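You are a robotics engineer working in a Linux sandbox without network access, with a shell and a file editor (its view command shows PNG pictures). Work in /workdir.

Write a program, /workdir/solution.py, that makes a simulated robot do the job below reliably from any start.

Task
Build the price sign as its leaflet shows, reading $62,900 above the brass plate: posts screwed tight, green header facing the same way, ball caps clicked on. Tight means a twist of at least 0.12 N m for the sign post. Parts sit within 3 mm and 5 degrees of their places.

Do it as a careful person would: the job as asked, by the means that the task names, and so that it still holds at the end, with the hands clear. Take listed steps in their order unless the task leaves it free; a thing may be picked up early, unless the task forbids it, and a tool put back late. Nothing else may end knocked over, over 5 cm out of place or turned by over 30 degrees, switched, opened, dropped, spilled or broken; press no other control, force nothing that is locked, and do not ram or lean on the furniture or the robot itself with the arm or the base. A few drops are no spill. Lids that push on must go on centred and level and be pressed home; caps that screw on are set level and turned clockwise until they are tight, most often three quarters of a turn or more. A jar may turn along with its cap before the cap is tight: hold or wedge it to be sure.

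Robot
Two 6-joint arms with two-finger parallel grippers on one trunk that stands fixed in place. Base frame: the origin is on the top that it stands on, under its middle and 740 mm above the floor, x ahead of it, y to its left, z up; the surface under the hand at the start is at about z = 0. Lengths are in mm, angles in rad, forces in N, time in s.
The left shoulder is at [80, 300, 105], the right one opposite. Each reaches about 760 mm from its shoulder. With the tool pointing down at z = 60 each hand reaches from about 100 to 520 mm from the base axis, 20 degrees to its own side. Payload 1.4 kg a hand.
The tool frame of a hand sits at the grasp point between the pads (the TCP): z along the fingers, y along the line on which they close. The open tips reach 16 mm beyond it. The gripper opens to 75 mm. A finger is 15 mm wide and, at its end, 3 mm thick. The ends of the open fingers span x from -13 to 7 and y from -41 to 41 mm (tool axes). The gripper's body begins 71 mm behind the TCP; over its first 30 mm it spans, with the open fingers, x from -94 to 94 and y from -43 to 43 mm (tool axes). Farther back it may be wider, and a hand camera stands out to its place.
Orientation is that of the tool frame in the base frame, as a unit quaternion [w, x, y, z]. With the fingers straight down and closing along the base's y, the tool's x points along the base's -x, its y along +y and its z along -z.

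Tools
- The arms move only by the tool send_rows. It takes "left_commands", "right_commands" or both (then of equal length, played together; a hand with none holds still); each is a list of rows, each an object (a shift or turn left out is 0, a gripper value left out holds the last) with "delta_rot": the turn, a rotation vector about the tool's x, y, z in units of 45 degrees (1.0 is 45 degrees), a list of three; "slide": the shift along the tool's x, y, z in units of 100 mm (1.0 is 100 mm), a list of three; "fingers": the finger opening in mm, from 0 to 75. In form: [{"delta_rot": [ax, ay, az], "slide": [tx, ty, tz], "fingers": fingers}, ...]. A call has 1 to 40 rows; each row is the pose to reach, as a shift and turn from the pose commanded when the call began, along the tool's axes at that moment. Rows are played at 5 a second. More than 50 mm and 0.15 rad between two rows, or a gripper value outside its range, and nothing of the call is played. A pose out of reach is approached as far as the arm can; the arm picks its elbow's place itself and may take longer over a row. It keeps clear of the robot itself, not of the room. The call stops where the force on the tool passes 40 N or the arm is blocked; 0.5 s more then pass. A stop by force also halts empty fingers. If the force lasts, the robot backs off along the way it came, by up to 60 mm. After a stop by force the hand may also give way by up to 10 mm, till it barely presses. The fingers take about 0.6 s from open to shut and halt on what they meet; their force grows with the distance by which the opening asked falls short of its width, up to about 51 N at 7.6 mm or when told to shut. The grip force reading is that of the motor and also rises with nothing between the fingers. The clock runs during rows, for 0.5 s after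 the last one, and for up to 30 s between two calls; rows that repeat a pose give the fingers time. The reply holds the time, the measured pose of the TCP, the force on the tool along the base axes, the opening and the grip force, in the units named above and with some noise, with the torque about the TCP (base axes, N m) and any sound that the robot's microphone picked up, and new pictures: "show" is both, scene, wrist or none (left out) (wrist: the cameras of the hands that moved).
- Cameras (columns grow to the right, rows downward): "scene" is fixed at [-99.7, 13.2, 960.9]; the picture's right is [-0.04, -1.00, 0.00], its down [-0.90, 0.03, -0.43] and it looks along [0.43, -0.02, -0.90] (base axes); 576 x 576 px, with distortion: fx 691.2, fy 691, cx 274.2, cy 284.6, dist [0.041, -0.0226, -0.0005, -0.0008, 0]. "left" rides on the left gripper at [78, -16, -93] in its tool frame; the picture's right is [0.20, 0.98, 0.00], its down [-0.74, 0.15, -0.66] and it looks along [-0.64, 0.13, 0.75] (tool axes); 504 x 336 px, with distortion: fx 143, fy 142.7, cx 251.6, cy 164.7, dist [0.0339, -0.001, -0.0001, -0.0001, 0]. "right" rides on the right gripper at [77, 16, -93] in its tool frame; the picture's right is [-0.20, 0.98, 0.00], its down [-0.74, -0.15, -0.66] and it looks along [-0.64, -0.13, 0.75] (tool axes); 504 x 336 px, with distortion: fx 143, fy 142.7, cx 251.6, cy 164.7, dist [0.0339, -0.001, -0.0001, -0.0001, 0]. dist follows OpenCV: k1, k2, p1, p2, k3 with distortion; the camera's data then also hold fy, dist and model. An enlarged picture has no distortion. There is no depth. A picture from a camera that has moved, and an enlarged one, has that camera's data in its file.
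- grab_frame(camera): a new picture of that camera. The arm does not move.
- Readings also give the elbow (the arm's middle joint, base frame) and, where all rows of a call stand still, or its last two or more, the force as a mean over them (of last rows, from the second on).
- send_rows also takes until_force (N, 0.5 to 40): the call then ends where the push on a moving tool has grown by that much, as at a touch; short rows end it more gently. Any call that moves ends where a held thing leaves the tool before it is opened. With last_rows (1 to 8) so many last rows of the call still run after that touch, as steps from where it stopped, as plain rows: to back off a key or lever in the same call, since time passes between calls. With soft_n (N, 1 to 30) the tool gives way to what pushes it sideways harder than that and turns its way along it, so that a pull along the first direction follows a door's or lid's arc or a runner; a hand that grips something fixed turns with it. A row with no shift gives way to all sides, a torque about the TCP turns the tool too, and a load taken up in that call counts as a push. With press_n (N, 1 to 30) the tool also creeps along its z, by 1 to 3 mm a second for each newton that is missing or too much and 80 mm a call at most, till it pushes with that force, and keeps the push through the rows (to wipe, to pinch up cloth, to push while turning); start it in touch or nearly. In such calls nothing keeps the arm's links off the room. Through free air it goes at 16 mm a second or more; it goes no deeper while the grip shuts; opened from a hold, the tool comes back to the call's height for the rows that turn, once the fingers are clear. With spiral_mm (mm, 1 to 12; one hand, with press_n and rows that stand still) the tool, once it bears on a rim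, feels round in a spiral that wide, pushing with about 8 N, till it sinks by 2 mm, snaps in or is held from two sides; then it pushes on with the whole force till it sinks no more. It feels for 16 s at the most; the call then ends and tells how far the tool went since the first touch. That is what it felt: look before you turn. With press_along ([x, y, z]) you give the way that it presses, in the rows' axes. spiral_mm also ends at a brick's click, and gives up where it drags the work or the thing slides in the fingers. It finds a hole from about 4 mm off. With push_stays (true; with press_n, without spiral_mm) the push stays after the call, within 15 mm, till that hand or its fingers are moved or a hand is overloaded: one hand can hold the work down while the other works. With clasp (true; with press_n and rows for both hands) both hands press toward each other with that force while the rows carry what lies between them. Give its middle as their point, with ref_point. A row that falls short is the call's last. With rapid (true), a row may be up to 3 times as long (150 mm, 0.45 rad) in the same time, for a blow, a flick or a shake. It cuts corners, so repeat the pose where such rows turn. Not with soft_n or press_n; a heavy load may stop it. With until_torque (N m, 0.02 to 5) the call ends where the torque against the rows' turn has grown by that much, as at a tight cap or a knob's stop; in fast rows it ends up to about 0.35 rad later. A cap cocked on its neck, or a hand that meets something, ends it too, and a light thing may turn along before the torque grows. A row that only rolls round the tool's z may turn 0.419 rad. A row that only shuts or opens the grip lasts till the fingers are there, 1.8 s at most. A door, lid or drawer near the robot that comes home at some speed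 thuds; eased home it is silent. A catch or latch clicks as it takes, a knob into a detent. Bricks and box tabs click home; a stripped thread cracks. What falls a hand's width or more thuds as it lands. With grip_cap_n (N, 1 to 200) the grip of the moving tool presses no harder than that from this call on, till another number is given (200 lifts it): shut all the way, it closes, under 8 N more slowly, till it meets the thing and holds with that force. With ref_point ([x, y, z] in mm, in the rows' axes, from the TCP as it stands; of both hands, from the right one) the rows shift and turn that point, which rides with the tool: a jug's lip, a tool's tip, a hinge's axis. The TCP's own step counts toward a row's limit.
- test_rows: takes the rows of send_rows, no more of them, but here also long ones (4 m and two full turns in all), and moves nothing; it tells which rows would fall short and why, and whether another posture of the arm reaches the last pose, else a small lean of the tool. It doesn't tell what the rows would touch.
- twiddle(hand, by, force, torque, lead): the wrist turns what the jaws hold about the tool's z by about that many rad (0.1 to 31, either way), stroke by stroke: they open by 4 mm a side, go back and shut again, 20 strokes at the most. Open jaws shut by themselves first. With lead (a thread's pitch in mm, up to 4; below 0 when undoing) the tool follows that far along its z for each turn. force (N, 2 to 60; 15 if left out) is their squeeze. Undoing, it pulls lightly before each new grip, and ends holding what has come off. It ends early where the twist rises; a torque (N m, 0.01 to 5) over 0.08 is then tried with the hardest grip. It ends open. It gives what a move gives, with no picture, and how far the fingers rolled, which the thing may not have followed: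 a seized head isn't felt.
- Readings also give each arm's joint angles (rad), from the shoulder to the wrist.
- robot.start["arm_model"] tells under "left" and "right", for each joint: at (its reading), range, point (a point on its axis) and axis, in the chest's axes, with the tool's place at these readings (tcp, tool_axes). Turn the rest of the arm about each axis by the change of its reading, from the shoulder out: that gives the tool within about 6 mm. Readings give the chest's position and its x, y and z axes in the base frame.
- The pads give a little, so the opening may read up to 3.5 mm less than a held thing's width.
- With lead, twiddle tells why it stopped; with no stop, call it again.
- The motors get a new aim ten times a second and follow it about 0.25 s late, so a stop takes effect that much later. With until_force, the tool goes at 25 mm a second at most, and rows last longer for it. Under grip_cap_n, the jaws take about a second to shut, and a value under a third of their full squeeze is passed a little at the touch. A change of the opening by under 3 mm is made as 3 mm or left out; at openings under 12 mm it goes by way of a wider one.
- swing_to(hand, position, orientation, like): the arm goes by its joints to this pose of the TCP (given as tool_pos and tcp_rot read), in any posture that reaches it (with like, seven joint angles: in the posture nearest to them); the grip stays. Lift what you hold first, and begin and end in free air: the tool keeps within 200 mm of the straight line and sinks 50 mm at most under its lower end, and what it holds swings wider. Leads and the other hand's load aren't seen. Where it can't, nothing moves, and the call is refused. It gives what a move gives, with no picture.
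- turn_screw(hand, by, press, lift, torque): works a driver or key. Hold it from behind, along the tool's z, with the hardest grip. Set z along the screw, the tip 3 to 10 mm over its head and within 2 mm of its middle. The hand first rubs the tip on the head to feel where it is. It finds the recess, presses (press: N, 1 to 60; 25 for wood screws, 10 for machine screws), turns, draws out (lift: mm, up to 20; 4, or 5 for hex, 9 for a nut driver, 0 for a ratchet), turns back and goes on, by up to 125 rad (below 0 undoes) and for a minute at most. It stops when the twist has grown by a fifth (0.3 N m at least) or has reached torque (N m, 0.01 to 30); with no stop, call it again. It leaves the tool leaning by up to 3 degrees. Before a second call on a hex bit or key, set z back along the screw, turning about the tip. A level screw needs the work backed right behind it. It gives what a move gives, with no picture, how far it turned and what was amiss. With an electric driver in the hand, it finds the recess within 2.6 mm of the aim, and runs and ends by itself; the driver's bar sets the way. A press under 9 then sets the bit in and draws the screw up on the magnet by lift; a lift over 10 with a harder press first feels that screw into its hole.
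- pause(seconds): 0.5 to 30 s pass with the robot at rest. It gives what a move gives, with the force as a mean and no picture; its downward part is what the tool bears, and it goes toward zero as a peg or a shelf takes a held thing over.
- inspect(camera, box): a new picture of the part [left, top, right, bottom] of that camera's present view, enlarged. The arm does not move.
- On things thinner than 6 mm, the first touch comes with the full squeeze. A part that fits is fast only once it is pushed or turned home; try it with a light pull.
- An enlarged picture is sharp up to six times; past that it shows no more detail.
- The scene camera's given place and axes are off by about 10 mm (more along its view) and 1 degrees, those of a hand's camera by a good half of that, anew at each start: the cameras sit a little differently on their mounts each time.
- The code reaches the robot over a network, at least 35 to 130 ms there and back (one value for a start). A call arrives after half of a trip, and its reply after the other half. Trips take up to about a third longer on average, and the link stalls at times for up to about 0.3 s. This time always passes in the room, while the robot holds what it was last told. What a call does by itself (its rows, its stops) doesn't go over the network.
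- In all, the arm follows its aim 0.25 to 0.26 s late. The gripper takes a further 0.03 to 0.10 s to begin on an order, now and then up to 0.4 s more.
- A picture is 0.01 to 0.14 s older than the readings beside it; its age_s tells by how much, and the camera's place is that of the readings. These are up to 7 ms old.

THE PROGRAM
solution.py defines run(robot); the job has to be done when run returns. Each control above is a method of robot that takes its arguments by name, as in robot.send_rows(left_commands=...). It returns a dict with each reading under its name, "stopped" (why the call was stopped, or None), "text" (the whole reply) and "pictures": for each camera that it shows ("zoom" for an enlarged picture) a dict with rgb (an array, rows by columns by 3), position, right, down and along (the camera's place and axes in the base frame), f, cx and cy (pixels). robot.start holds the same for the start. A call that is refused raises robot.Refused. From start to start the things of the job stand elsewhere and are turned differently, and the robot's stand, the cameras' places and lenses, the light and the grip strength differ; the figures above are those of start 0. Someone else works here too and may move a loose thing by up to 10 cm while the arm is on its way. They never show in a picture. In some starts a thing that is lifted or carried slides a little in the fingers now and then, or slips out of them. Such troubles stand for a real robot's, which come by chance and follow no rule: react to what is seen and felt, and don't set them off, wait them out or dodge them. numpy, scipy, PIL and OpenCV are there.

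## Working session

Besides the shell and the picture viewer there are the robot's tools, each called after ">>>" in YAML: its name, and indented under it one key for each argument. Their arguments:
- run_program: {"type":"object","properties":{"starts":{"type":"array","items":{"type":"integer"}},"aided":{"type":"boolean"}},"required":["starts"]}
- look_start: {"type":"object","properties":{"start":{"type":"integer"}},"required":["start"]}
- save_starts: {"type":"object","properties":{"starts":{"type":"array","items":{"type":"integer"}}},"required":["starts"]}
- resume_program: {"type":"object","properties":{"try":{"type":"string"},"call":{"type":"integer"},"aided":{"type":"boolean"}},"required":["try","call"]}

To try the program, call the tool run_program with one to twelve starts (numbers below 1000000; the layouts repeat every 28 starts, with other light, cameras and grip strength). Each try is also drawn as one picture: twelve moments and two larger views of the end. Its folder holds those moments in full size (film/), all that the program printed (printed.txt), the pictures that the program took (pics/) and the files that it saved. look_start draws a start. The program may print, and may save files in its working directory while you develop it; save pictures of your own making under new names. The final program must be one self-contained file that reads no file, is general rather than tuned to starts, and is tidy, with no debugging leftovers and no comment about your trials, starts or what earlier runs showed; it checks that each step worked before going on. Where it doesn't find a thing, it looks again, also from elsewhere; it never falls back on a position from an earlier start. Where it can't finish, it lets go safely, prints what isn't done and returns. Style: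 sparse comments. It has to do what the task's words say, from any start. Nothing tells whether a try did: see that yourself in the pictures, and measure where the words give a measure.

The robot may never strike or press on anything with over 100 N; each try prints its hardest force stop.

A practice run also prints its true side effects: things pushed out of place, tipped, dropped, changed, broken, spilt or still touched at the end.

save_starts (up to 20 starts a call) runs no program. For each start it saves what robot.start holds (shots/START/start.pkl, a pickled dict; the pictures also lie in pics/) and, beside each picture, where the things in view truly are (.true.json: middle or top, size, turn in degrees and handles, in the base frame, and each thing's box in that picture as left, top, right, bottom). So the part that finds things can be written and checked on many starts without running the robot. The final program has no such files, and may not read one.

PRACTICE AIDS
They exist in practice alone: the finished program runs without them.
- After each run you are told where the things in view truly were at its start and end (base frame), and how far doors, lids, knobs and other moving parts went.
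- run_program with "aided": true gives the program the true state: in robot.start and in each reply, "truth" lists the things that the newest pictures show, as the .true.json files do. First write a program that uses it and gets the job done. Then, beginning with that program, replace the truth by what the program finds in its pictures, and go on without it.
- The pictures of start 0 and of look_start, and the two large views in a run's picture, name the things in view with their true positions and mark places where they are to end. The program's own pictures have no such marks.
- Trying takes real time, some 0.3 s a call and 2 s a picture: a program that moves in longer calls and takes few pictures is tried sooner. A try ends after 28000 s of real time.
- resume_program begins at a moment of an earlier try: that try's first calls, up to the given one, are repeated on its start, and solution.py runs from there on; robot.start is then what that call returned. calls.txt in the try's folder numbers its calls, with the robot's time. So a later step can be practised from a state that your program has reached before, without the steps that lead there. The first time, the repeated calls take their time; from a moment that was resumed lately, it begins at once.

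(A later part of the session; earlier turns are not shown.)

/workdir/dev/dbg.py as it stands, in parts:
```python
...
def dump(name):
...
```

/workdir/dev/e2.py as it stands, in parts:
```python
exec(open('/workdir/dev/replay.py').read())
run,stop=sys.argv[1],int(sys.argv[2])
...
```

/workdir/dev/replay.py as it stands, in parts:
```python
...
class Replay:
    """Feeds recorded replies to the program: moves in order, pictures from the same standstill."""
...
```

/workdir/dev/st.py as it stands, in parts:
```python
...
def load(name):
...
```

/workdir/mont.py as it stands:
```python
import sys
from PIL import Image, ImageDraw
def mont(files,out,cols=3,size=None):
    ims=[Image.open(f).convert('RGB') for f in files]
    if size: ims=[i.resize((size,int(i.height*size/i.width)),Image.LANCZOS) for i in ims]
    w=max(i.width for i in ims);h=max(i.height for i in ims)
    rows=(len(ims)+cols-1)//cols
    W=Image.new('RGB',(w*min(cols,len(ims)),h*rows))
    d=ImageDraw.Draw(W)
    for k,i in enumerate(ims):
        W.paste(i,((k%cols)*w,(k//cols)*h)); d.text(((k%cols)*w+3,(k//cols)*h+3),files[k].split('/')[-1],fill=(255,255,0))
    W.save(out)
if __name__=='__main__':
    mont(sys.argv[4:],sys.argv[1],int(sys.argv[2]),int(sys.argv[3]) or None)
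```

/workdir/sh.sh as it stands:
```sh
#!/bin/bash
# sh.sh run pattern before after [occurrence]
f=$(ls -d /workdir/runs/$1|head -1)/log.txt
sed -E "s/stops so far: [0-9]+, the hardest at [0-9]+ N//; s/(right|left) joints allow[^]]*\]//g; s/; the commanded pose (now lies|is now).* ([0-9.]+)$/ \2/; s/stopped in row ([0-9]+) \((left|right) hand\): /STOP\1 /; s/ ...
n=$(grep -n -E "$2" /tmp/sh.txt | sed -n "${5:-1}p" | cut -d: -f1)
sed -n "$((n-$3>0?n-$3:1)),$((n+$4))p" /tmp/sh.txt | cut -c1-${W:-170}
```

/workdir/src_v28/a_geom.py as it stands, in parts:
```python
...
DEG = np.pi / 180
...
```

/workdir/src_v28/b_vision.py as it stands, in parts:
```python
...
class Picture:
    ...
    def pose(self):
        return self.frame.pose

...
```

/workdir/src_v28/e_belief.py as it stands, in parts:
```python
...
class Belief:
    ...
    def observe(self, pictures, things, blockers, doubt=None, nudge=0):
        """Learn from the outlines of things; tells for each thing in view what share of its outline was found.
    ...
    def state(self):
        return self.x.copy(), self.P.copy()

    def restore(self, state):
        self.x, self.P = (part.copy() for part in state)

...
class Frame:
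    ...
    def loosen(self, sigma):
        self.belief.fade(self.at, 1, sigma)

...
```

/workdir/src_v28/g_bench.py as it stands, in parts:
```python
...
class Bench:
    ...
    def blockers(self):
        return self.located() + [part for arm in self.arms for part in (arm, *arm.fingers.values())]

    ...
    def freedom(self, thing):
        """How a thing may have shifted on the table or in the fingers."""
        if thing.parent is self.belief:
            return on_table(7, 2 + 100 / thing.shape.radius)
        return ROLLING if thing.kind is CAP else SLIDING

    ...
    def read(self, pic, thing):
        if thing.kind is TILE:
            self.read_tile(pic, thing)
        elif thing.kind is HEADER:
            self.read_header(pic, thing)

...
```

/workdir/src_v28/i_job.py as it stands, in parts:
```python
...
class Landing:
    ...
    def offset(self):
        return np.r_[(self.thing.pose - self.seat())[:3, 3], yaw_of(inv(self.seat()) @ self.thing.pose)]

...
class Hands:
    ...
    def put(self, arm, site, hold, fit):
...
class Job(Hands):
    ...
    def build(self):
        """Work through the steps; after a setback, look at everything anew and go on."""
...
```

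View /workdir/v/a.png

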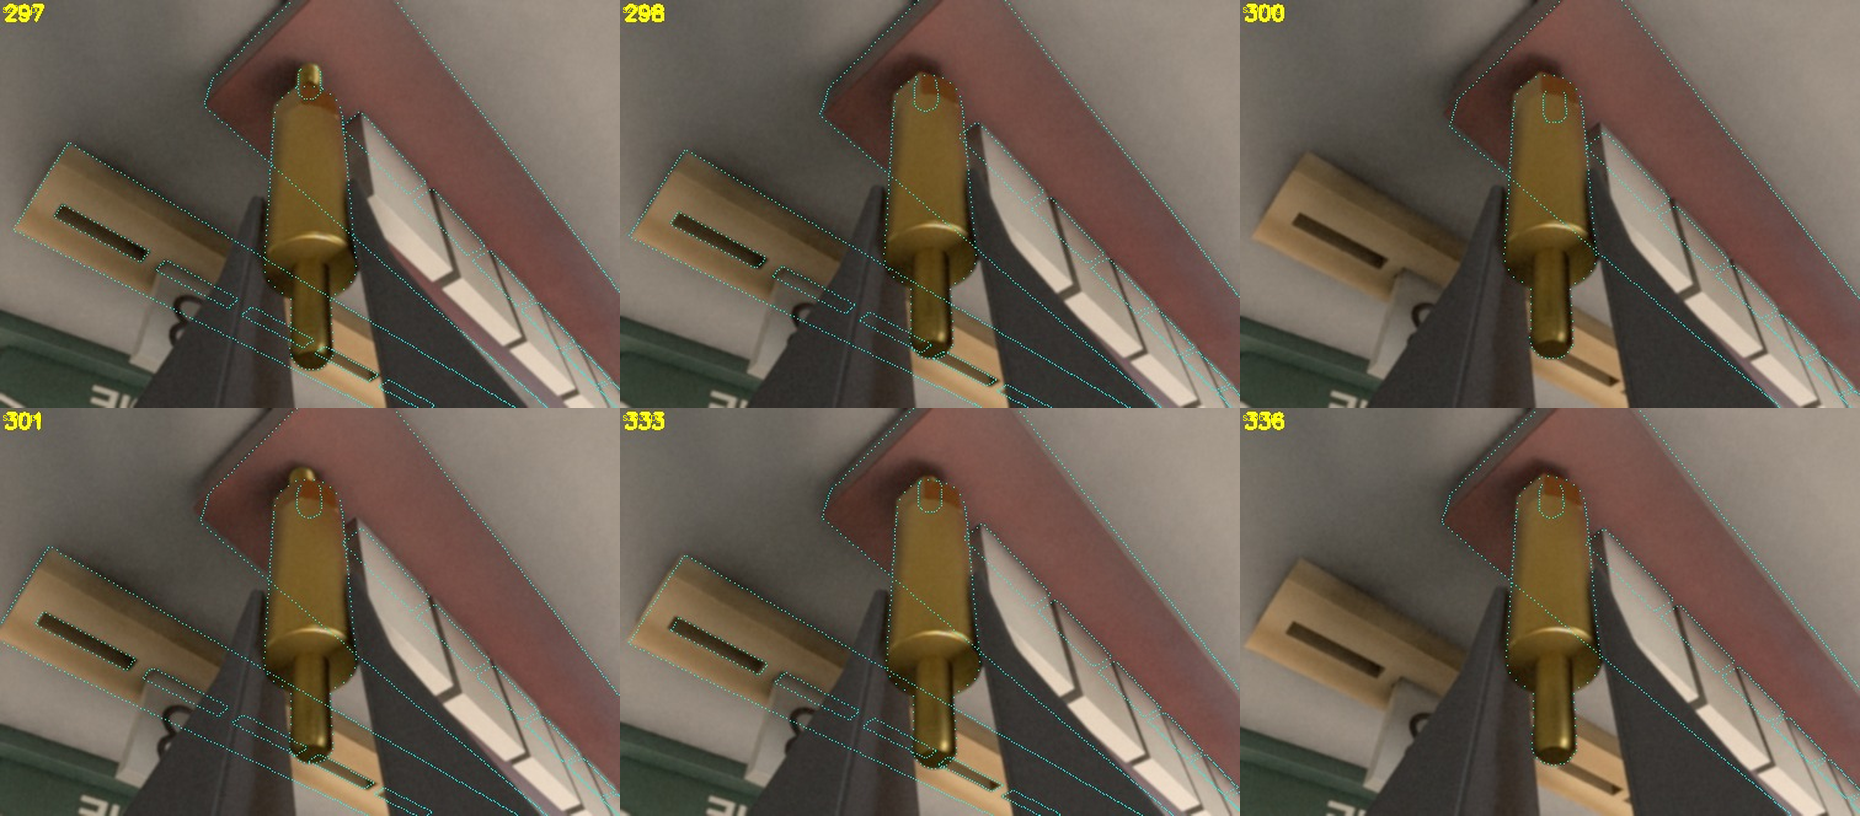

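```bash
cd /workdir; n=$(grep -n "STEP header" runs/028_start196/log.txt | head -1 | cut -d: -f1); sed -n "$n,1850p" runs/028_start196/log.txt | grep -vE "^   #|route|^ \[\]|press 6|^  (left|right) [127] rows \{\}" | cut -c1-150 | head -70; grep -nE "STEP|PICK|PUT|FINAL" runs/028_start196/log.txt | awk -F: '$1>1400' | cut -c1-100
```

```text
STEP header
  right 20 rows {} at [ 275.7 -400.1  242.6] F [-1.2  1.1 -2.4] M [-0.02  0.    0.04] gap 41.9 None 668.0
  right 19 rows {} at [ 170.6 -626.5  259.7] F [ 1.3 -2.6  3.2] M [0.06 0.06 0.04] gap 41.9 None 672.4
PICK header heading left 3 [454.6 -20.4   0. ]
  left 16 rows {} at [495.3 366.6 233.3] F [ 1.4 -0.5  1.8] M [-0.07  0.07  0.02] gap 29.7 None 677.4
  left 16 rows {'show': 'wrist'} at [451.2 -19.3 108.3] F [ 0.2 -1.2  0.6] M [0.01 0.01 0.04] gap 29.7 None 681.3
  saw {'header': 0.99, 'plinth': 0.35, 'rack': 0.71, 'post': 0.88, 'cap': 1.0}
  saw {'header': 0.99, 'rack': 0.71, 'post': 0.88, 'cap': 1.0}
  snap 125 left
  err [-0.43 -0.71 -0.06] [ 0.11 -0.14  0.29]
  saw {'header': 0.99, 'rack': 0.72}
  snap 126 left
  left 7 rows {'until_force': 15} at [455.5 -22.   58. ] F [-5.   3.7 -1.5] M [-0.05 -0.01 -0.02] gap 29.7 None 685.7
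  err [ 0.44 -1.5  -0.02] [-0.32  0.13  0.36]
  saw {'header': 0.8, 'rack': 0.89}
  snap 127 left
  err [ 0.17  1.59 -1.86] [ 0.16  0.26 -0.06]
  left 3 rows {'grip_cap_n': 200} at [455.4 -19.2  57.4] F [-5.3  3.2 -0.3] M [-0.03 -0.07 -0.04] gap 7.6 None 688.5
  err [-0.05  0.88 -0.81] [ 0.3   0.16 -0.14]
PUT header left [171.8 -66.4  95.8]
  left 17 rows {'show': 'wrist'} at [169.7 -63.7 192. ] F [ 1.  -3.6  1.4] M [ 0.01  0.   -0.04] gap 7.6 None 694.2
  saw {'header': 0.67, 'plinth': 1.0, 'rack': 0.97, 'cap': 0.87}
  snap 128 left
  err [ 0.1  -0.14 -0.19] [-0.11 -0.38 -0.09]
  saw {'header': 0.7, 'plinth': 0.98, 'rack': 0.98}
  snap 129 left
  err [ 1.05 -0.49  1.24] [-0.02 -0.33 -0.29]
  saw {'header': 0.7, 'plinth': 1.0, 'rack': 0.98}
  snap 130 left
  err [0.83 0.1  0.11] [ 0.08 -0.14 -0.05]
  saw {'header': 0.7, 'plinth': 1.0, 'rack': 0.98}
  snap 131 left
  left 13 rows {'until_force': 6} at [171.7 -66.8 162. ] F [-1.4  3.2 -2.8] M [-0.07 -0.02 -0.05] gap 7.6 stopped in row 10 (left hand): the force on 
  left [ 0.55 -1.87  8.7  -0.07] [-1.8  0.2  0.8]
  left 3 rows {} at [171.1 -65.6 160.8] F [ 0.9 -1.2  8.9] M [ 0.38  0.1  -0.04] gap 7.6 None 704.5
  left [ 0.69 -2.64  8.19 -0.04] [-2.5  0.1  1.1]
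  left 3 rows {} at [171.5 -67.2 160.7] F [ 0.3 -1.1  8.1] M [ 0.24  0.03 -0.02] gap 7.6 None 708.6
  left [ 0.89 -3.65  9.1  -0.03] [-3.4  0.1  1.5]
  left 3 rows {} at [171.3 -67.1 160.9] F [ 0.6 -3.   7.7] M [0.37 0.06 0.01] gap 7.6 None 714.0
  left [ 0.25 -3.39  8.52 -0.12] [-3.1 -0.4  1.4]
  left 3 rows {} at [170.6 -66.7 160.7] F [-1.4  3.1  1. ] M [-0.36 -0.06 -0.06] gap 7.6 None 719.1
  left [ 0.11 -2.27  8.55 -0.  ] [-2.  -0.4  0.9]
  left 3 rows {} at [171.4 -66.  160.8] F [-1.1 -0.7  5.1] M [ 0.15  0.05 -0.06] gap 7.6 None 724.3
  left [ 1.05 -1.43  8.53  0.06] [-1.5  0.7  0.7]
  left 3 rows {} at [171.9 -66.  160.9] F [-2.5  4.4  1.3] M [-0.51 -0.17 -0.03] gap 7.6 None 729.4
  left [ 0.68 -1.12  8.49  0.03] [-1.1  0.4  0.5]
  left 3 rows {} at [171.  -65.2 160.7] F [-0.8  4.6  2. ] M [-0.51 -0.12 -0.06] gap 7.6 None 734.8
  left [-0.64 -1.07  8.27 -0.12] [-0.8 -0.8  0.4]
  left 3 rows {} at [172.  -65.2 161.2] F [-2.1  3.5  2.5] M [-0.47 -0.13 -0.03] gap 7.6 None 740.0
  left [ 0.1  -0.65  8.53  0.03] [-0.6 -0.   0.3]
  left 3 rows {} at [171.9 -64.9 160.8] F [-1.3  2.8  1.4] M [-0.47 -0.11 -0.08] gap 7.6 None 744.1
  left [ 0.12 -0.79  9.19  0.03] [-0.7 -0.   0.3]
  left 3 rows {} at [171.8 -65.2 161.4] F [-0.5  2.1  0.4] M [-0.45 -0.16 -0.01] gap 7.6 None 749.4
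  left [ 0.79 -0.46  8.49  0.06] [-0.6  0.7  0.2]
  left 3 rows {} at [171.7 -65.2 161.3] F [ 1.  -1.2  2.3] M [-0.48 -0.11 -0.01] gap 7.6 None 754.6
  left [ 0.22 -0.43  8.93  0.03] [-0.4  0.1  0.2]
  left 3 rows {} at [171.4 -65.1 161.3] F [-0.3  2.  -0.4] M [-0.39 -0.09 -0.03] gap 7.6 None 758.8
  left [ 0.39 -0.39  9.29  0.1 ] [-0.4  0.3  0.2]
  left 3 rows {} at [171.5 -64.9 161.2] F [ 0.9 -4.7  4.4] M [ 0.22  0.03 -0.01] gap 7.6 None 763.9
  left [ 0.13 -0.55  9.18 -0.05] [-0.5  0.   0.2]
  left 3 rows {} at [171.1 -64.9 161.2] F [ 1.1 -2.2  1.4] M [ 0.18  0.01 -0.02] gap 7.6 None 769.1
  left [ 0.64 -0.67  9.4  -0.01] [-0.7  0.5  0.3]
  left 3 rows {} at [170.8 -65.  161.6] F [ 0.3 -1.4 -0.1] M [-0.32 -0.07 -0.01] gap 7.6 None 774.3
  left [-0.31 -0.81  9.58 -0.08] [-0.7 -0.5  0.3]
  left 3 rows {} at [169.9 -65.1 161.6] F [ 1.2 -3.7  1.8] M [-0.34 -0.09 -0.02] gap 7.6 None 779.5
  left [-0.03 -0.62  8.91 -0.07] [-0.5 -0.1  0.2]
  left 3 rows {} at [170.7 -64.9 162. ] F [ 1.7 -2.   1.3] M [-0.41 -0.05  0.  ] gap 7.6 None 784.7
  left [ 0.06 -0.34 10.38 -0.09] [-0.3 -0.   0.1]
  left 3 rows {} at [171.1 -65.  162. ] F [ 1.1 -4.4  1.5] M [-0.27 -0.06 -0.02] gap 7.6 None 789.9
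  left [ 0.79 -0.15 10.39  0.22] [-0.3  0.7  0.1]
1914:STEP header
1924:PUT header left [240.  30.   0.]
1975:PICK header heading left 3 [242.6  24.9   0. ]
2005:PUT header left [171.7 -69.8  95.8]
2094:  FINAL [ 0.03  0.1   0.33 -0.   -0.    0.01]
2095:STEP left cap
2105:PICK cap None left 8 [333.6 334.4  10.4]
2148:PUT cap left [137.9  88.4 107.8]
2378:STEP left cap
2388:PUT cap left [270.  210.   10.4]
2436:PICK cap None left 8 [267.5 210.1  10.4]
2474:PUT cap left [141.3  88.7 107.8]
2580:PICK cap None left 0 [140.3  90.4 111.6]
2616:  FINAL [-0.29 -0.32  2.55  0.01 -0.    0.53]
2617:STEP right cap
2632:PICK cap None right 6 [ 148.6 -304.1   10.4]
2665:PUT cap right [ 204.7 -226.3  107.8]
2940:  FINAL [ 0.01  0.    1.01  0.01 -0.    1.31]
```

```bash
cd /workdir; r=runs/028_start196; python3 mont.py v/a.png 3 620 $r/s127.jpg $r/s128.jpg $r/s129.jpg $r/s131.jpg $r/s132.jpg $r/s133.jpg; sed -n "2005,2094p" runs/028_start196/log.txt | grep -E "saw|left \[|snap" | cut -c1-120 | head -20;  sed -n "1700,1850p" runs/028_start196/log.txt | grep -E "saw|snap|RETR" | cut -c1-120
```

```text
PUT header left [171.7 -69.8  95.8]
  saw {'header': 0.9, 'plinth': 1.0, 'rack': 0.98, 'cap': 0.92}
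  snap 158 left
  saw {'header': 0.97, 'plinth': 1.0, 'rack': 0.98}
  snap 159 left
  saw {'header': 0.95, 'plinth': 1.0, 'rack': 0.97}
  snap 160 left
  saw {'header': 0.96, 'plinth': 0.83, 'rack': 0.97}
  snap 161 left
  left [ 0.59 -0.84 24.71  0.15] [-0.9  0.4  0.4]
  left [ 1.26 -0.3  23.21  0.27] [-0.5  1.2  0.2]
  left [ 1.82 -3.45 23.29  0.18] [-3.4  1.1  1.6]
  left [ 0.89 -4.15  1.79  0.01] [-3.8  0.   1.9]
  left [ 1.   -5.75 -0.05 -0.08] [-5.3 -0.2  2.5]
  saw {'header': 0.84, 'plinth': 1.0, 'rack': 0.98}
  snap 162 left
  left [ 2.46 -7.58  0.5  -0.03] [-7.1  0.9  3.4]
  left [ 2.46 -7.58  0.5  -0.03] [-7.1  0.9  3.4]
  saw {'header': 0.9, 'plinth': 0.79, 'rack': 0.96}
  snap 163 left
  saw {'header': 0.85, 'plinth': 1.0, 'rack': 0.99}
  snap 137 left
```

View /workdir/v/a.png

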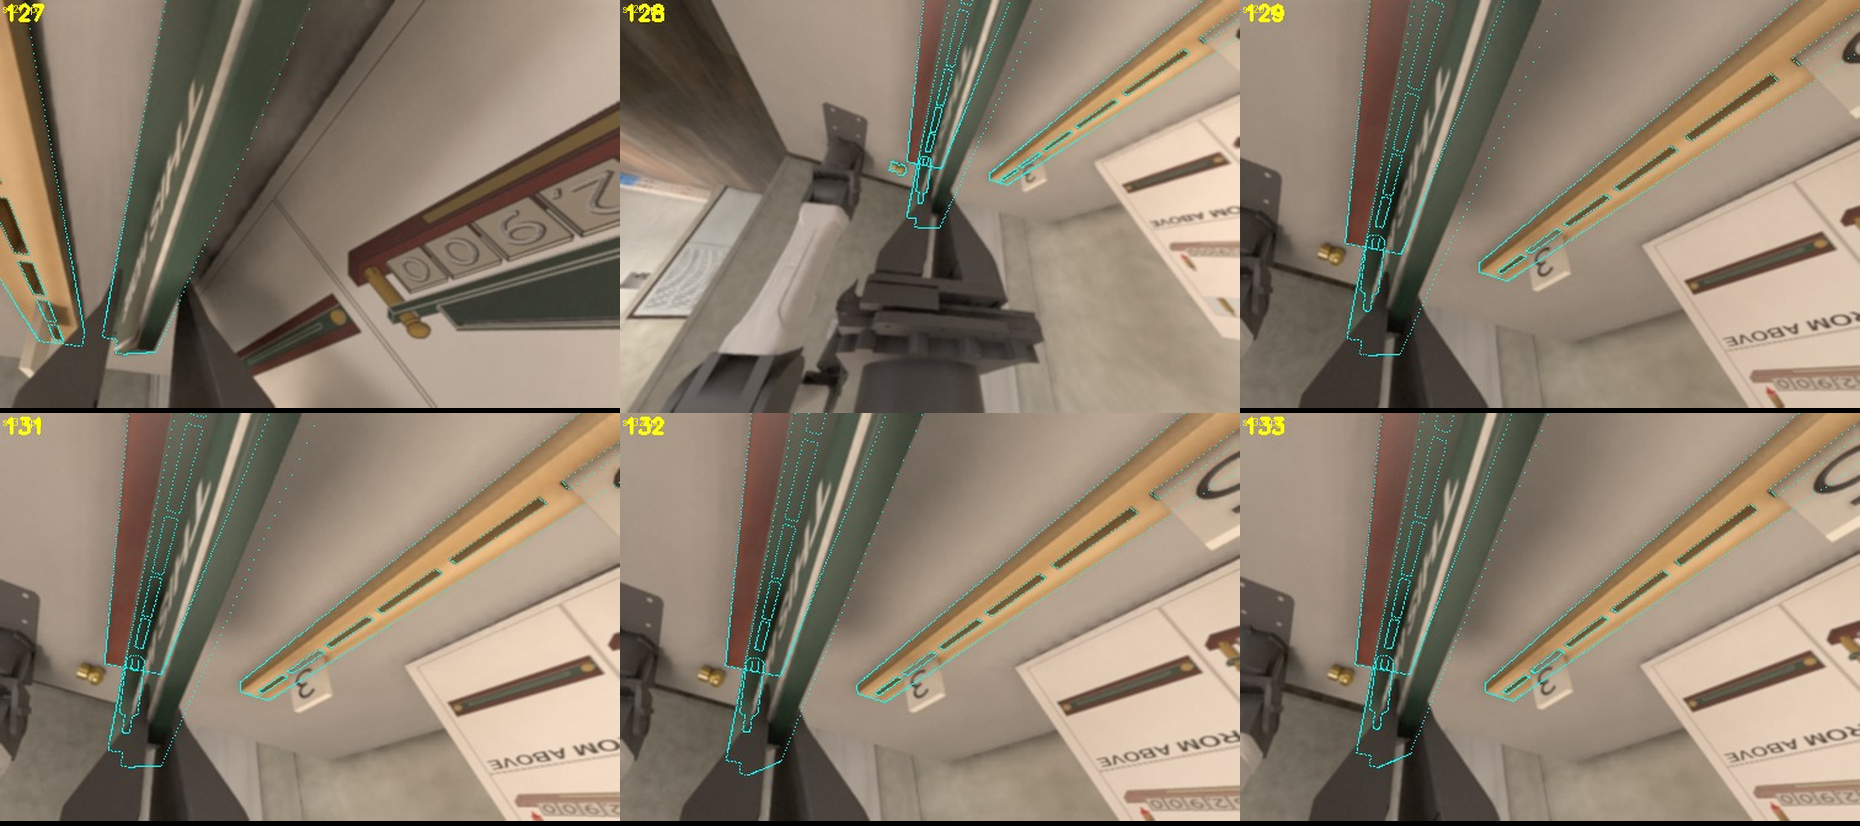

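```bash
cd /workdir; cat > dev/e4.py <<'E'
exec(open('/workdir/dev/replay.py').read())
def go(run):
    R=Replay(run);J=Job(R);b=J.bench;B=b.belief;ch=b.check;put=J.put;st={}
    def check(pics,things,lm=()):
        t=things[0] if things else None
        if st.get('n',9)<3 and t and t.parent in b.arms:
            st['n']+=1;keep=B.state();dice=b.dice.bit_generator.state;res=[]
            b.observe(pics,[x for x in(*things,*lm) if x is not t]);base=B.state()
            down=-t.parent.pose[2,:3]*[1,0,1]
            for d in(None,0,5,10,15):
                B.restore(base);x0=B.x[t.at].copy()
                if d is not None: t.loosen(b.freedom(t)/2);B.x[t.at[:3]]+=d*down
                s=B.observe(pics,[t],b.blockers()).get(t,0);dx=B.x[t.at]-x0
                res.append((s,dx[:3]@down,dx[4]/DEG))
            st['rows'].append(res);B.restore(keep)
        return ch(pics,things,lm)
    def put2(arm,site,hold,fit):
        st.update(n=0,rows=[],h=[]);t=arm.held;i=R.i
        def fit2(l):
            st['n']=9;r=fit(l);st['h'].append(round(l.offset()[2],1));return r
        try: put(arm,site,hold,fit2)
        finally:
            st['n']=9;OUT.append((run,i,t.name,t.grasp,site.entry,st['h'],np.array(st['rows'])))
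    b.check=check;J.put=put2
    try: J.build()
    except BaseException as e: print(run,'END',R.i,repr(e)[:80])
OUT=[]
for n in sys.argv[2:]: go('028_start'+n)
pickle.dump(OUT,open('/tmp/e4_%s.pkl'%sys.argv[1],'wb'))
E
export OMP_NUM_THREADS=1 OPENBLAS_NUM_THREADS=1; time (python3 dev/e4.py a 208 216 196 197 & python3 dev/e4.py b 220 218 199 205; wait)
```

```text
Setback with 10 steps done: the cap is not where it was
Setback with 8 steps done: the header would not go into its place
Setback with 9 steps done: the cap would not go into its place
Setback with 8 steps done: the right arm was stopped: stopped in row 15 (right hand): the arm was blocked; the commanded pose is now the measured one
Setback with 6 steps done: the right arm fell short
Setback with 0 steps done: the left hand was stopped: stopped in row 2 (left hand): the force on the tool passed its limit at 41 N (the readings are from after the stop); the commanded pose is now the measured one
Setback with 0 steps done: the left hand was stopped: stopped in row 2 (left hand): the force on the tool passed its limit at 41 N (the readings are from after the stop); the commanded pose is now the measured one
Setback with 6 steps done: the post would not go into its place
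real	7m56.500s
user	15m14.766s
sys	0m3.175s
```

```bash
cd /workdir; cat > dev/e5.py <<'E'
import pickle,numpy as np
np.set_printoptions(precision=2,suppress=True,linewidth=200)
O=pickle.load(open('/tmp/e4_a.pkl','rb'))+pickle.load(open('/tmp/e4_b.pkl','rb'))
print(len(O))
for run,i,name,k,entry,h,rows in O:
    if len(rows)<2: continue
    r=rows[1];j=1+r[1:,0].argmax();w=rows[0];jw=1+w[1:,0].argmax()
    if r[j,0]-r[0,0]>.05 or (h and abs(h[0])>3 and name in('tile','header')) or r[0,0]<.6:
        print(run[-3:],i,name,k,entry,'h',[float(x) for x in h],'| wide',w[0,0].round(2),w[jw,:2],'| zoom',r[:,0],'d',r[1:,1].round(0),'a',r[j,2].round())
E
python3 dev/e5.py
```

```text
127
208 95 cap 20 0 h [-0.5] | wide 0.97 [0.94 0.17] | zoom [0.67 0.87 0.55 0.34 0.  ] d [-0.  4. 10. 15.] a -0.0
208 171 tile 1 0 h [0.7] | wide 0.7 [ 0.73 -0.68] | zoom [0.77 0.88 0.77 0.4  0.42] d [-2.  3. 10. 14.] a -2.0
208 208 tile 0 13.5 h [0.3] | wide 0.76 [0.9  0.07] | zoom [0.74 0.94 0.82 0.78 0.47] d [-0.  3.  8. 14.] a -0.0
208 280 tile 6 11 h [2.5] | wide 0.63 [ 0.63 -0.47] | zoom [0.61 0.82 0.47 0.38 0.34] d [-2.  3. 10. 15.] a -1.0
208 475 tile 1 13.5 h [1.0] | wide 0.8 [ 0.87 -0.04] | zoom [0.8  0.94 0.83 0.81 0.44] d [-0.  3.  8. 14.] a -2.0
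208 510 post 0 11.5 h [5.1] | wide 0.92 [0.8  0.47] | zoom [0.51 0.86 0.48 0.4  0.35] d [-2.  3.  9. 15.] a -0.0
208 627 post 0 11.5 h [3.6] | wide 0.8 [ 0.82 -0.29] | zoom [0.81 0.87 0.65 0.53 0.38] d [-1.  3.  8. 15.] a -0.0
208 812 cap 6 12 h [0.9] | wide 0.8 [0.69 0.15] | zoom [0.68 0.75 0.21 0.02 0.01] d [ 0.  5. 10. 15.] a 3.0
208 859 cap 6 12 h [3.0] | wide 0.83 [0.8  0.18] | zoom [0.64 0.72 0.24 0.08 0.02] d [ 0.  5. 10. 15.] a 0.0
216 66 tile 6 13.5 h [1.3] | wide 0.7 [0.71 4.83] | zoom [0.67 0.73 0.64 0.57 0.53] d [-1.  4.  9. 14.] a -2.0
216 100 tile 5 13.5 h [-0.5] | wide 0.85 [ 0.85 -0.28] | zoom [0.71 0.82 0.61 0.59 0.53] d [-2.  5.  9. 15.] a -1.0
216 149 tile 5 13.5 h [2.8] | wide 0.81 [ 0.85 -0.31] | zoom [0.65 0.78 0.58 0.51 0.46] d [-1.  4.  9. 14.] a -1.0
216 225 tile 5 13.5 h [-0.1] | wide 0.85 [ 0.81 -0.19] | zoom [0.77 0.86 0.67 0.6  0.55] d [-1.  4.  9. 14.] a -1.0
216 262 tile 1 13.5 h [-0.9] | wide 0.74 [ 0.74 -0.69] | zoom [0.71 0.83 0.7  0.35 0.33] d [-2.  3. 10. 15.] a -1.0
216 337 post 0 11.5 h [3.6] | wide 0.94 [ 0.88 -0.35] | zoom [0.78 0.87 0.73 0.55 0.43] d [-1.  1.  8. 13.] a -1.0
216 771 cap 6 12 h [12.4, 2.5] | wide 0.82 [0.9  0.27] | zoom [0.67 0.74 0.22 0.05 0.02] d [ 0.  5.  9. 14.] a 2.0
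196 141 tile 6 13.5 h [1.5] | wide 0.81 [ 0.87 -0.73] | zoom [0.54 0.88 0.47 0.4  0.31] d [-1.  4. 10. 15.] a -1.0
196 227 tile 6 13.5 h [0.4] | wide 0.87 [ 0.87 -0.74] | zoom [0.7  0.76 0.42 0.35 0.3 ] d [-1.  3. 10. 15.] a -1.0
196 417 post 0 11.5 h [3.4] | wide 0.88 [ 0.86 -0.4 ] | zoom [0.67 0.79 0.56 0.53 0.53] d [-1.  3.  9. 14.] a -1.0
196 553 header 3 24 h [11.9, 25.6] | wide 0.67 [ 0.9  13.09] | zoom [0.7  0.73 0.93 0.9  0.9 ] d [ 2.  7. 10. 12.] a -1.0
196 755 header 3 0 h [7.5] | wide 0.75 [0.97 4.73] | zoom [0.69 0.88 0.99 0.98 0.7 ] d [ 1.  6.  8. 15.] a 2.0
196 840 cap 8 12 h [1.8, 2.1] | wide 0.85 [0.85 0.38] | zoom [0.51 0.76 0.19 0.05 0.02] d [ 0.  5. 10. 15.] a 1.0
197 66 tile 6 0 h [-0.4] | wide 0.64 [ 0.76 -0.4 ] | zoom [0.62 0.69 0.67 0.33 0.33] d [-1.  2. 10. 15.] a -2.0
197 102 tile 0 13.5 h [-0.5] | wide 0.89 [0.93 0.23] | zoom [0.79 0.91 0.92 0.76 0.75] d [ 0.  4.  9. 14.] a -0.0
197 319 tile 5 13.5 h [-0.2] | wide 0.96 [0.96 0.21] | zoom [0.9  0.98 0.96 0.8  0.8 ] d [ 1.  3.  9. 14.] a -0.0
197 374 tile 5 11 h [3.3] | wide 0.67 [ 0.7  -0.35] | zoom [0.31 0.72 0.41 0.36 0.42] d [-1.  4. 10. 15.] a -3.0
197 411 tile 1 13.5 h [0.2] | wide 0.85 [0.91 0.46] | zoom [0.76 0.94 0.87 0.87 0.72] d [ 1.  3.  9. 15.] a -1.0
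197 718 header 10 0 h [7.0] | wide 0.77 [0.95 4.92] | zoom [0.72 0.73 0.97 0.95 0.62] d [ 1.  5.  7. 15.] a 5.0
220 98 tile 8 13.5 h [-2.1] | wide 0.71 [0.88 4.8 ] | zoom [0.72 0.85 0.82 0.77 0.76] d [ 2.  4.  8. 14.] a -1.0
220 262 tile 6 11 h [2.6] | wide 0.77 [ 0.84 -0.4 ] | zoom [0.55 0.89 0.39 0.35 0.37] d [-1.  5. 10. 15.] a -1.0
220 299 tile 0 13.5 h [-0.0] | wide 0.66 [0.67 4.64] | zoom [0.6  0.96 0.94 0.84 0.73] d [ 1.  3.  9. 14.] a -1.0
220 333 tile 6 11 h [2.1] | wide 0.61 [ 0.58 -0.32] | zoom [0.48 0.83 0.38 0.31 0.24] d [-1.  5. 10. 15.] a -1.0
220 829 cap 20 0 h [-0.8] | wide 0.68 [0.61 0.06] | zoom [0.78 0.89 0.62 0.1  0.06] d [-1.  3. 10. 15.] a 1.0
218 66 tile 6 13.5 h [-0.4] | wide 0.74 [ 0.66 -0.43] | zoom [0.83 0.88 0.72 0.42 0.33] d [-1.  3.  9. 15.] a -2.0
218 141 tile 6 13.5 h [-0.6] | wide 0.54 [ 0.57 -0.32] | zoom [0.64 0.72 0.61 0.39 0.34] d [-0.  3. 10. 15.] a -1.0
218 217 tile 5 13.5 h [-0.1] | wide 0.75 [ 0.78 -0.4 ] | zoom [0.78 0.86 0.7  0.38 0.32] d [-1.  3. 10. 15.] a -1.0
218 290 post 0 11.5 h [3.7] | wide 0.75 [ 0.93 -1.34] | zoom [0.73 0.91 0.68 0.54 0.59] d [-2.  2.  9. 15.] a -1.0
218 537 header 3 0 h [-0.5] | wide 0.82 [0.9  3.81] | zoom [0.82 0.83 0.87 0.78 0.66] d [ 0.  3.  9. 15.] a 2.0
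218 572 header 8 24 h [0.9] | wide 0.46 [0.71 4.96] | zoom [0.6  0.73 0.76 0.63 0.47] d [ 1.  4.  8. 14.] a 1.0
199 69 tile 6 13.5 h [1.0] | wide 0.73 [ 0.67 -0.69] | zoom [0.69 0.79 0.66 0.38 0.29] d [-2.  3. 10. 15.] a -2.0
199 103 tile 6 13.5 h [0.9] | wide 0.73 [ 0.73 -0.54] | zoom [0.74 0.8  0.67 0.33 0.34] d [-1.  3. 10. 15.] a -2.0
199 138 tile 5 13.5 h [0.2] | wide 0.78 [ 0.85 -0.44] | zoom [0.75 0.82 0.64 0.38 0.31] d [-1.  4. 10. 15.] a -1.0
199 221 tile 5 13.5 h [0.2] | wide 0.74 [ 0.85 -0.49] | zoom [0.71 0.89 0.69 0.45 0.36] d [-2.  4.  9. 15.] a -1.0
205 102 tile 0 0 h [] | wide 0.61 [ 0.71 10.06] | zoom [0.37 0.51 0.6  0.62 0.74] d [ 0.  5. 10. 14.] a -0.0
205 144 tile 0 0 h [] | wide 0.5 [ 0.67 10.04] | zoom [0.39 0.52 0.62 0.62 0.71] d [ 0.  6. 10. 14.] a -1.0
205 157 tile 0 11 h [17.8, 18.5] | wide 0.68 [0.73 9.92] | zoom [0.41 0.6  0.6  0.67 0.45] d [-0.  5. 10. 14.] a -1.0
205 789 tile 6 11 h [1.8] | wide 0.67 [ 0.58 -0.3 ] | zoom [0.6  0.75 0.56 0.6  0.51] d [-1.  4.  9. 14.] a -1.0
205 863 tile 5 13.5 h [0.5] | wide 0.93 [0.96 4.5 ] | zoom [0.75 0.9  0.89 0.78 0.62] d [ 1.  3.  9. 15.] a -1.0
205 899 tile 5 13.5 h [-0.1] | wide 0.72 [0.96 0.1 ] | zoom [0.73 0.96 0.99 0.8  0.76] d [ 0.  3.  9. 14.] a -1.0
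205 938 tile 5 11 h [3.0] | wide 0.7 [ 0.67 -0.63] | zoom [0.58 0.87 0.68 0.35 0.29] d [-1.  4. 10. 15.] a -2.0
205 975 tile 1 13.5 h [0.2] | wide 0.67 [0.79 0.44] | zoom [0.72 0.96 0.83 0.8  0.65] d [ 0.  3.  9. 15.] a -3.0
205 1213 post 0 11.5 h [4.0] | wide 0.96 [ 0.96 -0.16] | zoom [0.76 0.83 0.55 0.5  0.39] d [-1.  3.  8. 15.] a -0.0
205 1487 header 3 24 h [3.2] | wide 0.71 [0.85 4.46] | zoom [0.77 0.83 0.87 0.77 0.63] d [ 1.  4.  7. 15.] a 2.0
```

```bash
cd /workdir; sed -n "2148,2321p" runs/028_start196/log.txt | grep -vE "^   #[0-9]+ send_rows (left|right) joints|route|^ \[\]|^  (left|right) [127] rows \{\}" | cut -c1-150 | head -90
```

```text
PUT cap left [137.9  88.4 107.8]
  left 21 rows {'show': 'wrist'} at [136.1  93.2 163.3] F [ 0.3 -0.6  0.7] M [ 0.03 -0.02 -0.02] gap 23.0 None 1049.8
  saw {'cap': 0.93, 'plinth': 0.42, 'rack': 0.96, 'post': 0.97, 'header': 0.66}
  snap 172 left
  saw {'cap': 0.93, 'rack': 0.96, 'post': 0.97, 'header': 0.66}
  snap 173 left
  saw {'plinth': 0.42}
  saw {'plinth': 0.92}
  RETRIED plinth 0.92 [0.42, 0.92] 7.7
  snap 174 left
  err [ 0.19  0.53 -0.75] [-0.26 -0.27 -0.55]
  saw {'cap': 0.51, 'post': 0.96, 'header': 0.8}
  snap 175 left
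  saw {'post': 0.96, 'header': 0.8}
  snap 176 left
  saw {'cap': 0.51}
  saw {'cap': 0.84}
  RETRIED cap 0.84 [0.51, 0.84] 2.7
  snap 177 left
  left 3 rows {} at [142.  88. 156.] F [0.3 0.  1.2] M [0.02 0.   0.01] gap 23.0 None 1053.5
  err [-0.25  0.19  0.36] [-0.35 -0.37 -0.49]
  saw {'cap': 0.82, 'post': 0.93, 'header': 0.86}
  snap 178 left
  err [-0.16 -0.28  0.92] [-0.05 -0.14 -0.21]
  saw {'cap': 0.8, 'post': 0.87, 'header': 0.87}
  snap 179 left
  left 3 rows {'until_force': 6} at [141.4  87.7 145.4] F [-0.3 -0.5  0.7] M [ 0.04  0.01 -0.01] gap 23.0 None 1056.8
  left [-0.37 -0.61  9.81 -0.38] [-0.2 -0.6  0.3]
  left 6 rows {} at [142.3  87.9 140.6] F [ 0.5 -0.7  0.8] M [-0.09  0.    0.03] gap 23.0 None 1058.6
  press 6 [ 0.9  0.2 -4.7]
  left 3 rows {} at [141.8  87.6 138.3] F [ 2.3 -2.5  3.6] M [-0.01  0.   -0.03] gap 23.0 None 1059.9
  press 6 [ 0.5 -0.1 -7.1]
  press 6 [ 1.4 -0.2 -9.1]
  press 6 [ 1.7 -0.2 -9.3]
  left [ 1.29 -1.39  2.31 -0.54] [-0.6  0.5  1.7]
  press 11 [-1.5  0.1 -2. ]
  press 11 [-0.9 -0.  -2.3]
  press 16 [-1.9 -0.5 -2.3]
  press 16 [-1.6 -1.  -2.6]
  press 21 [-1.4  1.  -2.2]
  press 21 [-1.7  0.5 -2.6]
  press 26 [-0.7  0.9 -1.9]
  press 26 [-1.4  0.2 -2.4]
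  saw {'cap': 0.82, 'post': 0.56, 'header': 0.56}
  snap 180 left
  left [ 3.35 -5.76  2.71 -1.14] [-2.2  0.5  6.3]
  left [ 3.35 -5.76  2.71 -1.14] [-2.2  0.5  6.3]
  left 4 rows {} at [144.2  83.2 157.3] F [-1.2  1.3 -1.6] M [-0.03 -0.02 -0.03] gap 23.0 None 1080.6
  err [ 0.36  0.21 -0.19] [-0.02  0.38 -0.23]
  saw {'cap': 0.85, 'post': 0.96, 'header': 0.83}
  snap 181 left
  err [-1.03  0.9  -0.78] [0.38 0.23 0.11]
  saw {'cap': 0.77, 'rack': 0.96, 'post': 0.96, 'header': 0.85}
  snap 182 left
  err [-0.04  1.63  0.37] [-0.38  0.26 -0.35]
  saw {'cap': 0.86, 'rack': 0.76, 'post': 0.87, 'header': 0.87}
  snap 183 left
  left 3 rows {'until_force': 6} at [140.7  87.9 148.2] F [ 1.3 -0.1  2. ] M [ 0.05 -0.02 -0.01] gap 23.0 None 1085.0
  left [-0.02 -1.08 12.71 -0.09] [-0.4 -0.5  0.9]
  left 6 rows {} at [141.1  87.6 145.4] F [ 0.5 -0.8  1.7] M [-0.15 -0.04  0.  ] gap 23.0 None 1086.9
  press 6 [ 0.4 -0.3 -2.8]
  press 6 [ 0.9  0.1 -5. ]
  press 6 [ 0.8 -0.2 -6.7]
  press 6 [ 1.4 -0.1 -8.8]
  press 6 [  1.4   0.1 -10.1]
  press 6 [  1.5  -0.3 -11.7]
  press 6 [  1.2  -0.3 -12.1]
  left [ 2.36 -1.91  3.3   0.49] [-0.9  1.2  2.7]
  press 11 [-0.6  0.3 -2.7]
  press 11 [-0.6  0.4 -3.4]
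  press 11 [-0.6  0.4 -3.3]
  press 16 [-1.9 -0.1 -2. ]
  press 16 [-0.9 -0.2 -2.2]
  press 21 [-1.4  0.  -2.8]
  press 21 [-1.5 -0.4 -3.2]
  press 26 [-1.8 -0.3 -2.2]
  press 26 [-1.4 -0.2 -2.5]
  saw {'cap': 0.67, 'post': 0.5, 'header': 0.79}
  snap 184 left
  left [ 2.23 -5.39  3.29 -0.5 ] [-2.  -0.6  5.5]
  left [ 2.23 -5.39  3.29 -0.5 ] [-2.  -0.6  5.5]
  left 4 rows {} at [142.   85.7 156.6] F [ 0.2  0.8 -2.7] M [-0.04 -0.02 -0.02] gap 23.0 None 1112.8
  err [-1.2   1.25 -0.77] [0.08 0.99 0.38]
  saw {'cap': 0.88, 'post': 0.43, 'header': 0.81}
  snap 185 left
TROUBLE the cap would not go into its place #2
```

```bash
cd /workdir; W=200 ./sh.sh 028_start197 "TROUBLE" 22 3; echo; W=200 ./sh.sh 028_start220 "TROUBLE" 16 1;  echo; W=150 ./sh.sh 028_start216 "TROUBLE" 32 1
```

```text
 snap 186 right
 right 1r at [454.2 7.4 107.7] F [-4.1 -1.4 -1.1] gap 29.6 774.7
 err [ 0.74 0.96 -0.27] [ 0.14 -0.23 -0.07]
 saw {header: 0.91, rack: 0.59}
 snap 187 right
 right 7 rows {until_force: 15} at [451.8 6.4 57.3] F [3.3 2.6 0.8] gap 29.6 777.5
 err [-2.01 -0.01 -0.69] [-0.24 0.13 -0.07]
 saw {header: 0.62, rack: 0.76}
 snap 188 right
 snap 189 right
 RETRIED header 0.6 [0.6, 0.62, 0.62, 0.62] 0.2
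 snap 190 right
 right 1r at [455.8 7.9 60.2] F [-3.2 -2.1 -1.4] gap 29.6 778.8
 err [1.83 1.45 2.24] [ 0.19 -0.19 -0.14]
 right 3 rows {grip_cap_n: 200} at [455.5 7.5 59.7] F [-0.5 0.2 0.5] gap 7.4 780.4
 right 3r at [455.3 7.8 75.2] F [-2.9 -1.5 -2.8] gap 7.4 781.6
 err [-0.12 0.22 -0.54] [-0.24 0.24 -0.03]
 way 8 1 relays; 2 worked out
PUT header right [ 150. -180. 0.]
 right 18r at [ 292.5 -333.2 352.7] F [ 0.9 -0.6 0.8] gap 7.4 792.5
 #692 send_rows the right upper arm leant on something, up to 46 N hardest press of base, trunk or arm so far: 46 N stops so far: 1 STOP15 the arm was blocked; the commanded pose is now the measured o
 right 18 rows {show: wrist} at [ 252.5 -189.2 209.3] F [-1.3 2.5 -2.9] gap 8.4 STOP15 the arm was blocked 795.9
TROUBLE the right arm was stopped: STOP15 the arm was blocked; the commanded pose is now the measured one #1
 #693 pause hardest press of base, trunk or arm so far: 46 N stops so far: 1
 #694 send_rows hardest press of base, trunk or arm so far: 46 N stops so far: 1
 right 23r at [ 173.3 -622.8 257.2] F [ 0.6 -3.2 0.9] gap 7.4 802.7

 right 1r at [ 154.6 -249.5 150. ] F [0.6 0.3 0.6] gap 42.3 511.9
 err [-0.09 0.11 -0.45] [0.13 0.08 0.22]
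 saw {post: 0.81, plinth: 0.55, rack: 0.98}
 snap 135 right
 right 7 rows {until_force: 15} at [ 154.2 -249.1 96.3] F [-0.6 -0.5 2.6] gap 42.1 515.0
 err [-0.3 0.45 0.64] [-0. 0.51 -0.29]
 saw {post: 0.42, plinth: 0.48, rack: 0.9}
 snap 136 right
 right 1r at [ 154.2 -249.4 96.1] F [ 0.1 -0.3 3.8] gap 42.3 516.0
 err [-0.08 0.32 0.29] [0.04 0.02 0.27]
 right 3r at [ 159.9 -246.3 95.6] F [2.6 1.7 7.5] gap 33.1 517.3
 saw {post: 0.81, plinth: 0.92, rack: 0.84}
 snap 137 right
 #477 send_rows right hand OOR: row 1 (row 1: the arm would meet the robots body; short by 5.0 mm and 0.017 rad) 
 right 2r at [ 160. -246.7 95.8] F [1.2 0.9 6.2] gap 33.1 518.4
 err [ 7.72 3.8 -1.04] [ 0.07 -1.87 -0.09]
TROUBLE the right arm fell short #1
 #478 pause 

 saw {cap: 0.88, post: 0.65}
 snap 151 left
 rel [ 1.28 0.11 2.11 0.03 -0.02 -0.02]
 left [-0.15 -1.27 2.11 -1.31] [-0.1 0.1 1.3]
 left 3r at [132.1 101. 134.7] F [-0.6 -0.3 -0.4] gap 47.0 679.2
 left 4r at [130.2 101.6 170.3] F [-1.5 -1.1 -1.4] gap 47.0 680.6
 saw {cap: 0.98, post: 0.68, header: 0.14}
 saw {cap: 0.96, post: 0.63}
 snap 152 left
 FINAL [ 0.01 0.07 1.5 -0.01 -0. -0.52]
STEP right cap
 left 16r at [339.7 328.5 266.6] F [-0.9 -0.6 -2.1] gap 47.0 685.1
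 left 16r at [174.8 625.8 267.1] F [1. 2.5 2.9] gap 47.0 689.0
 #635 test_rows right hand would fall short: row 20 (row 20: the arm would meet the robots body; short by 10.0 mm and 0.052 rad; no clear posture reac
 #642 test_rows right hand would fall short: row 20 (row 20: the arm would meet the robots body; short by 8.0 mm and 0.035 rad; no clear posture reach
BARRED [array([ 0.11, -0.87, 2.46, 0.84, 1.04, -0.51]), array([-1.04, -0.08, 2.49, 1.26, 1.24, 0.54])]
PICK cap right 6 [ 151.8 -289.5 10.4]
 right 24 rows {show: wrist} at [ 150.2 -319. 52.1] F [ 0.4 -0.5 1. ] gap 47.4 695.6
 saw {cap: 0.0, plinth: 0.69, rack: 0.97, post: 1.0}
 saw {plinth: 0.69, rack: 0.97, post: 1.0}
 snap 153 right
 saw {plinth: 0.69, rack: 0.97, post: 1.0}
 snap 154 right
 RETRIED cap 0.0 [0.0, 0.0, 0.0, 0.0] 0.0
 snap 155 right
 right 1r at [ 151.3 -316.8 53. ] F [ 0.3 -0.9 -1. ] gap 47.4 697.0
 err [ 0.41 -0.29 -0.24] [ 0.17 -0.4 -0.12]
 snap 156 right
 saw {}
 snap 157 right
 RETRIED cap 0.0 [0.0, 0.0, 0.0, 0.0] 0.0
 snap 158 right
TROUBLE the cap is not where it was #1
 #654 pause 
```

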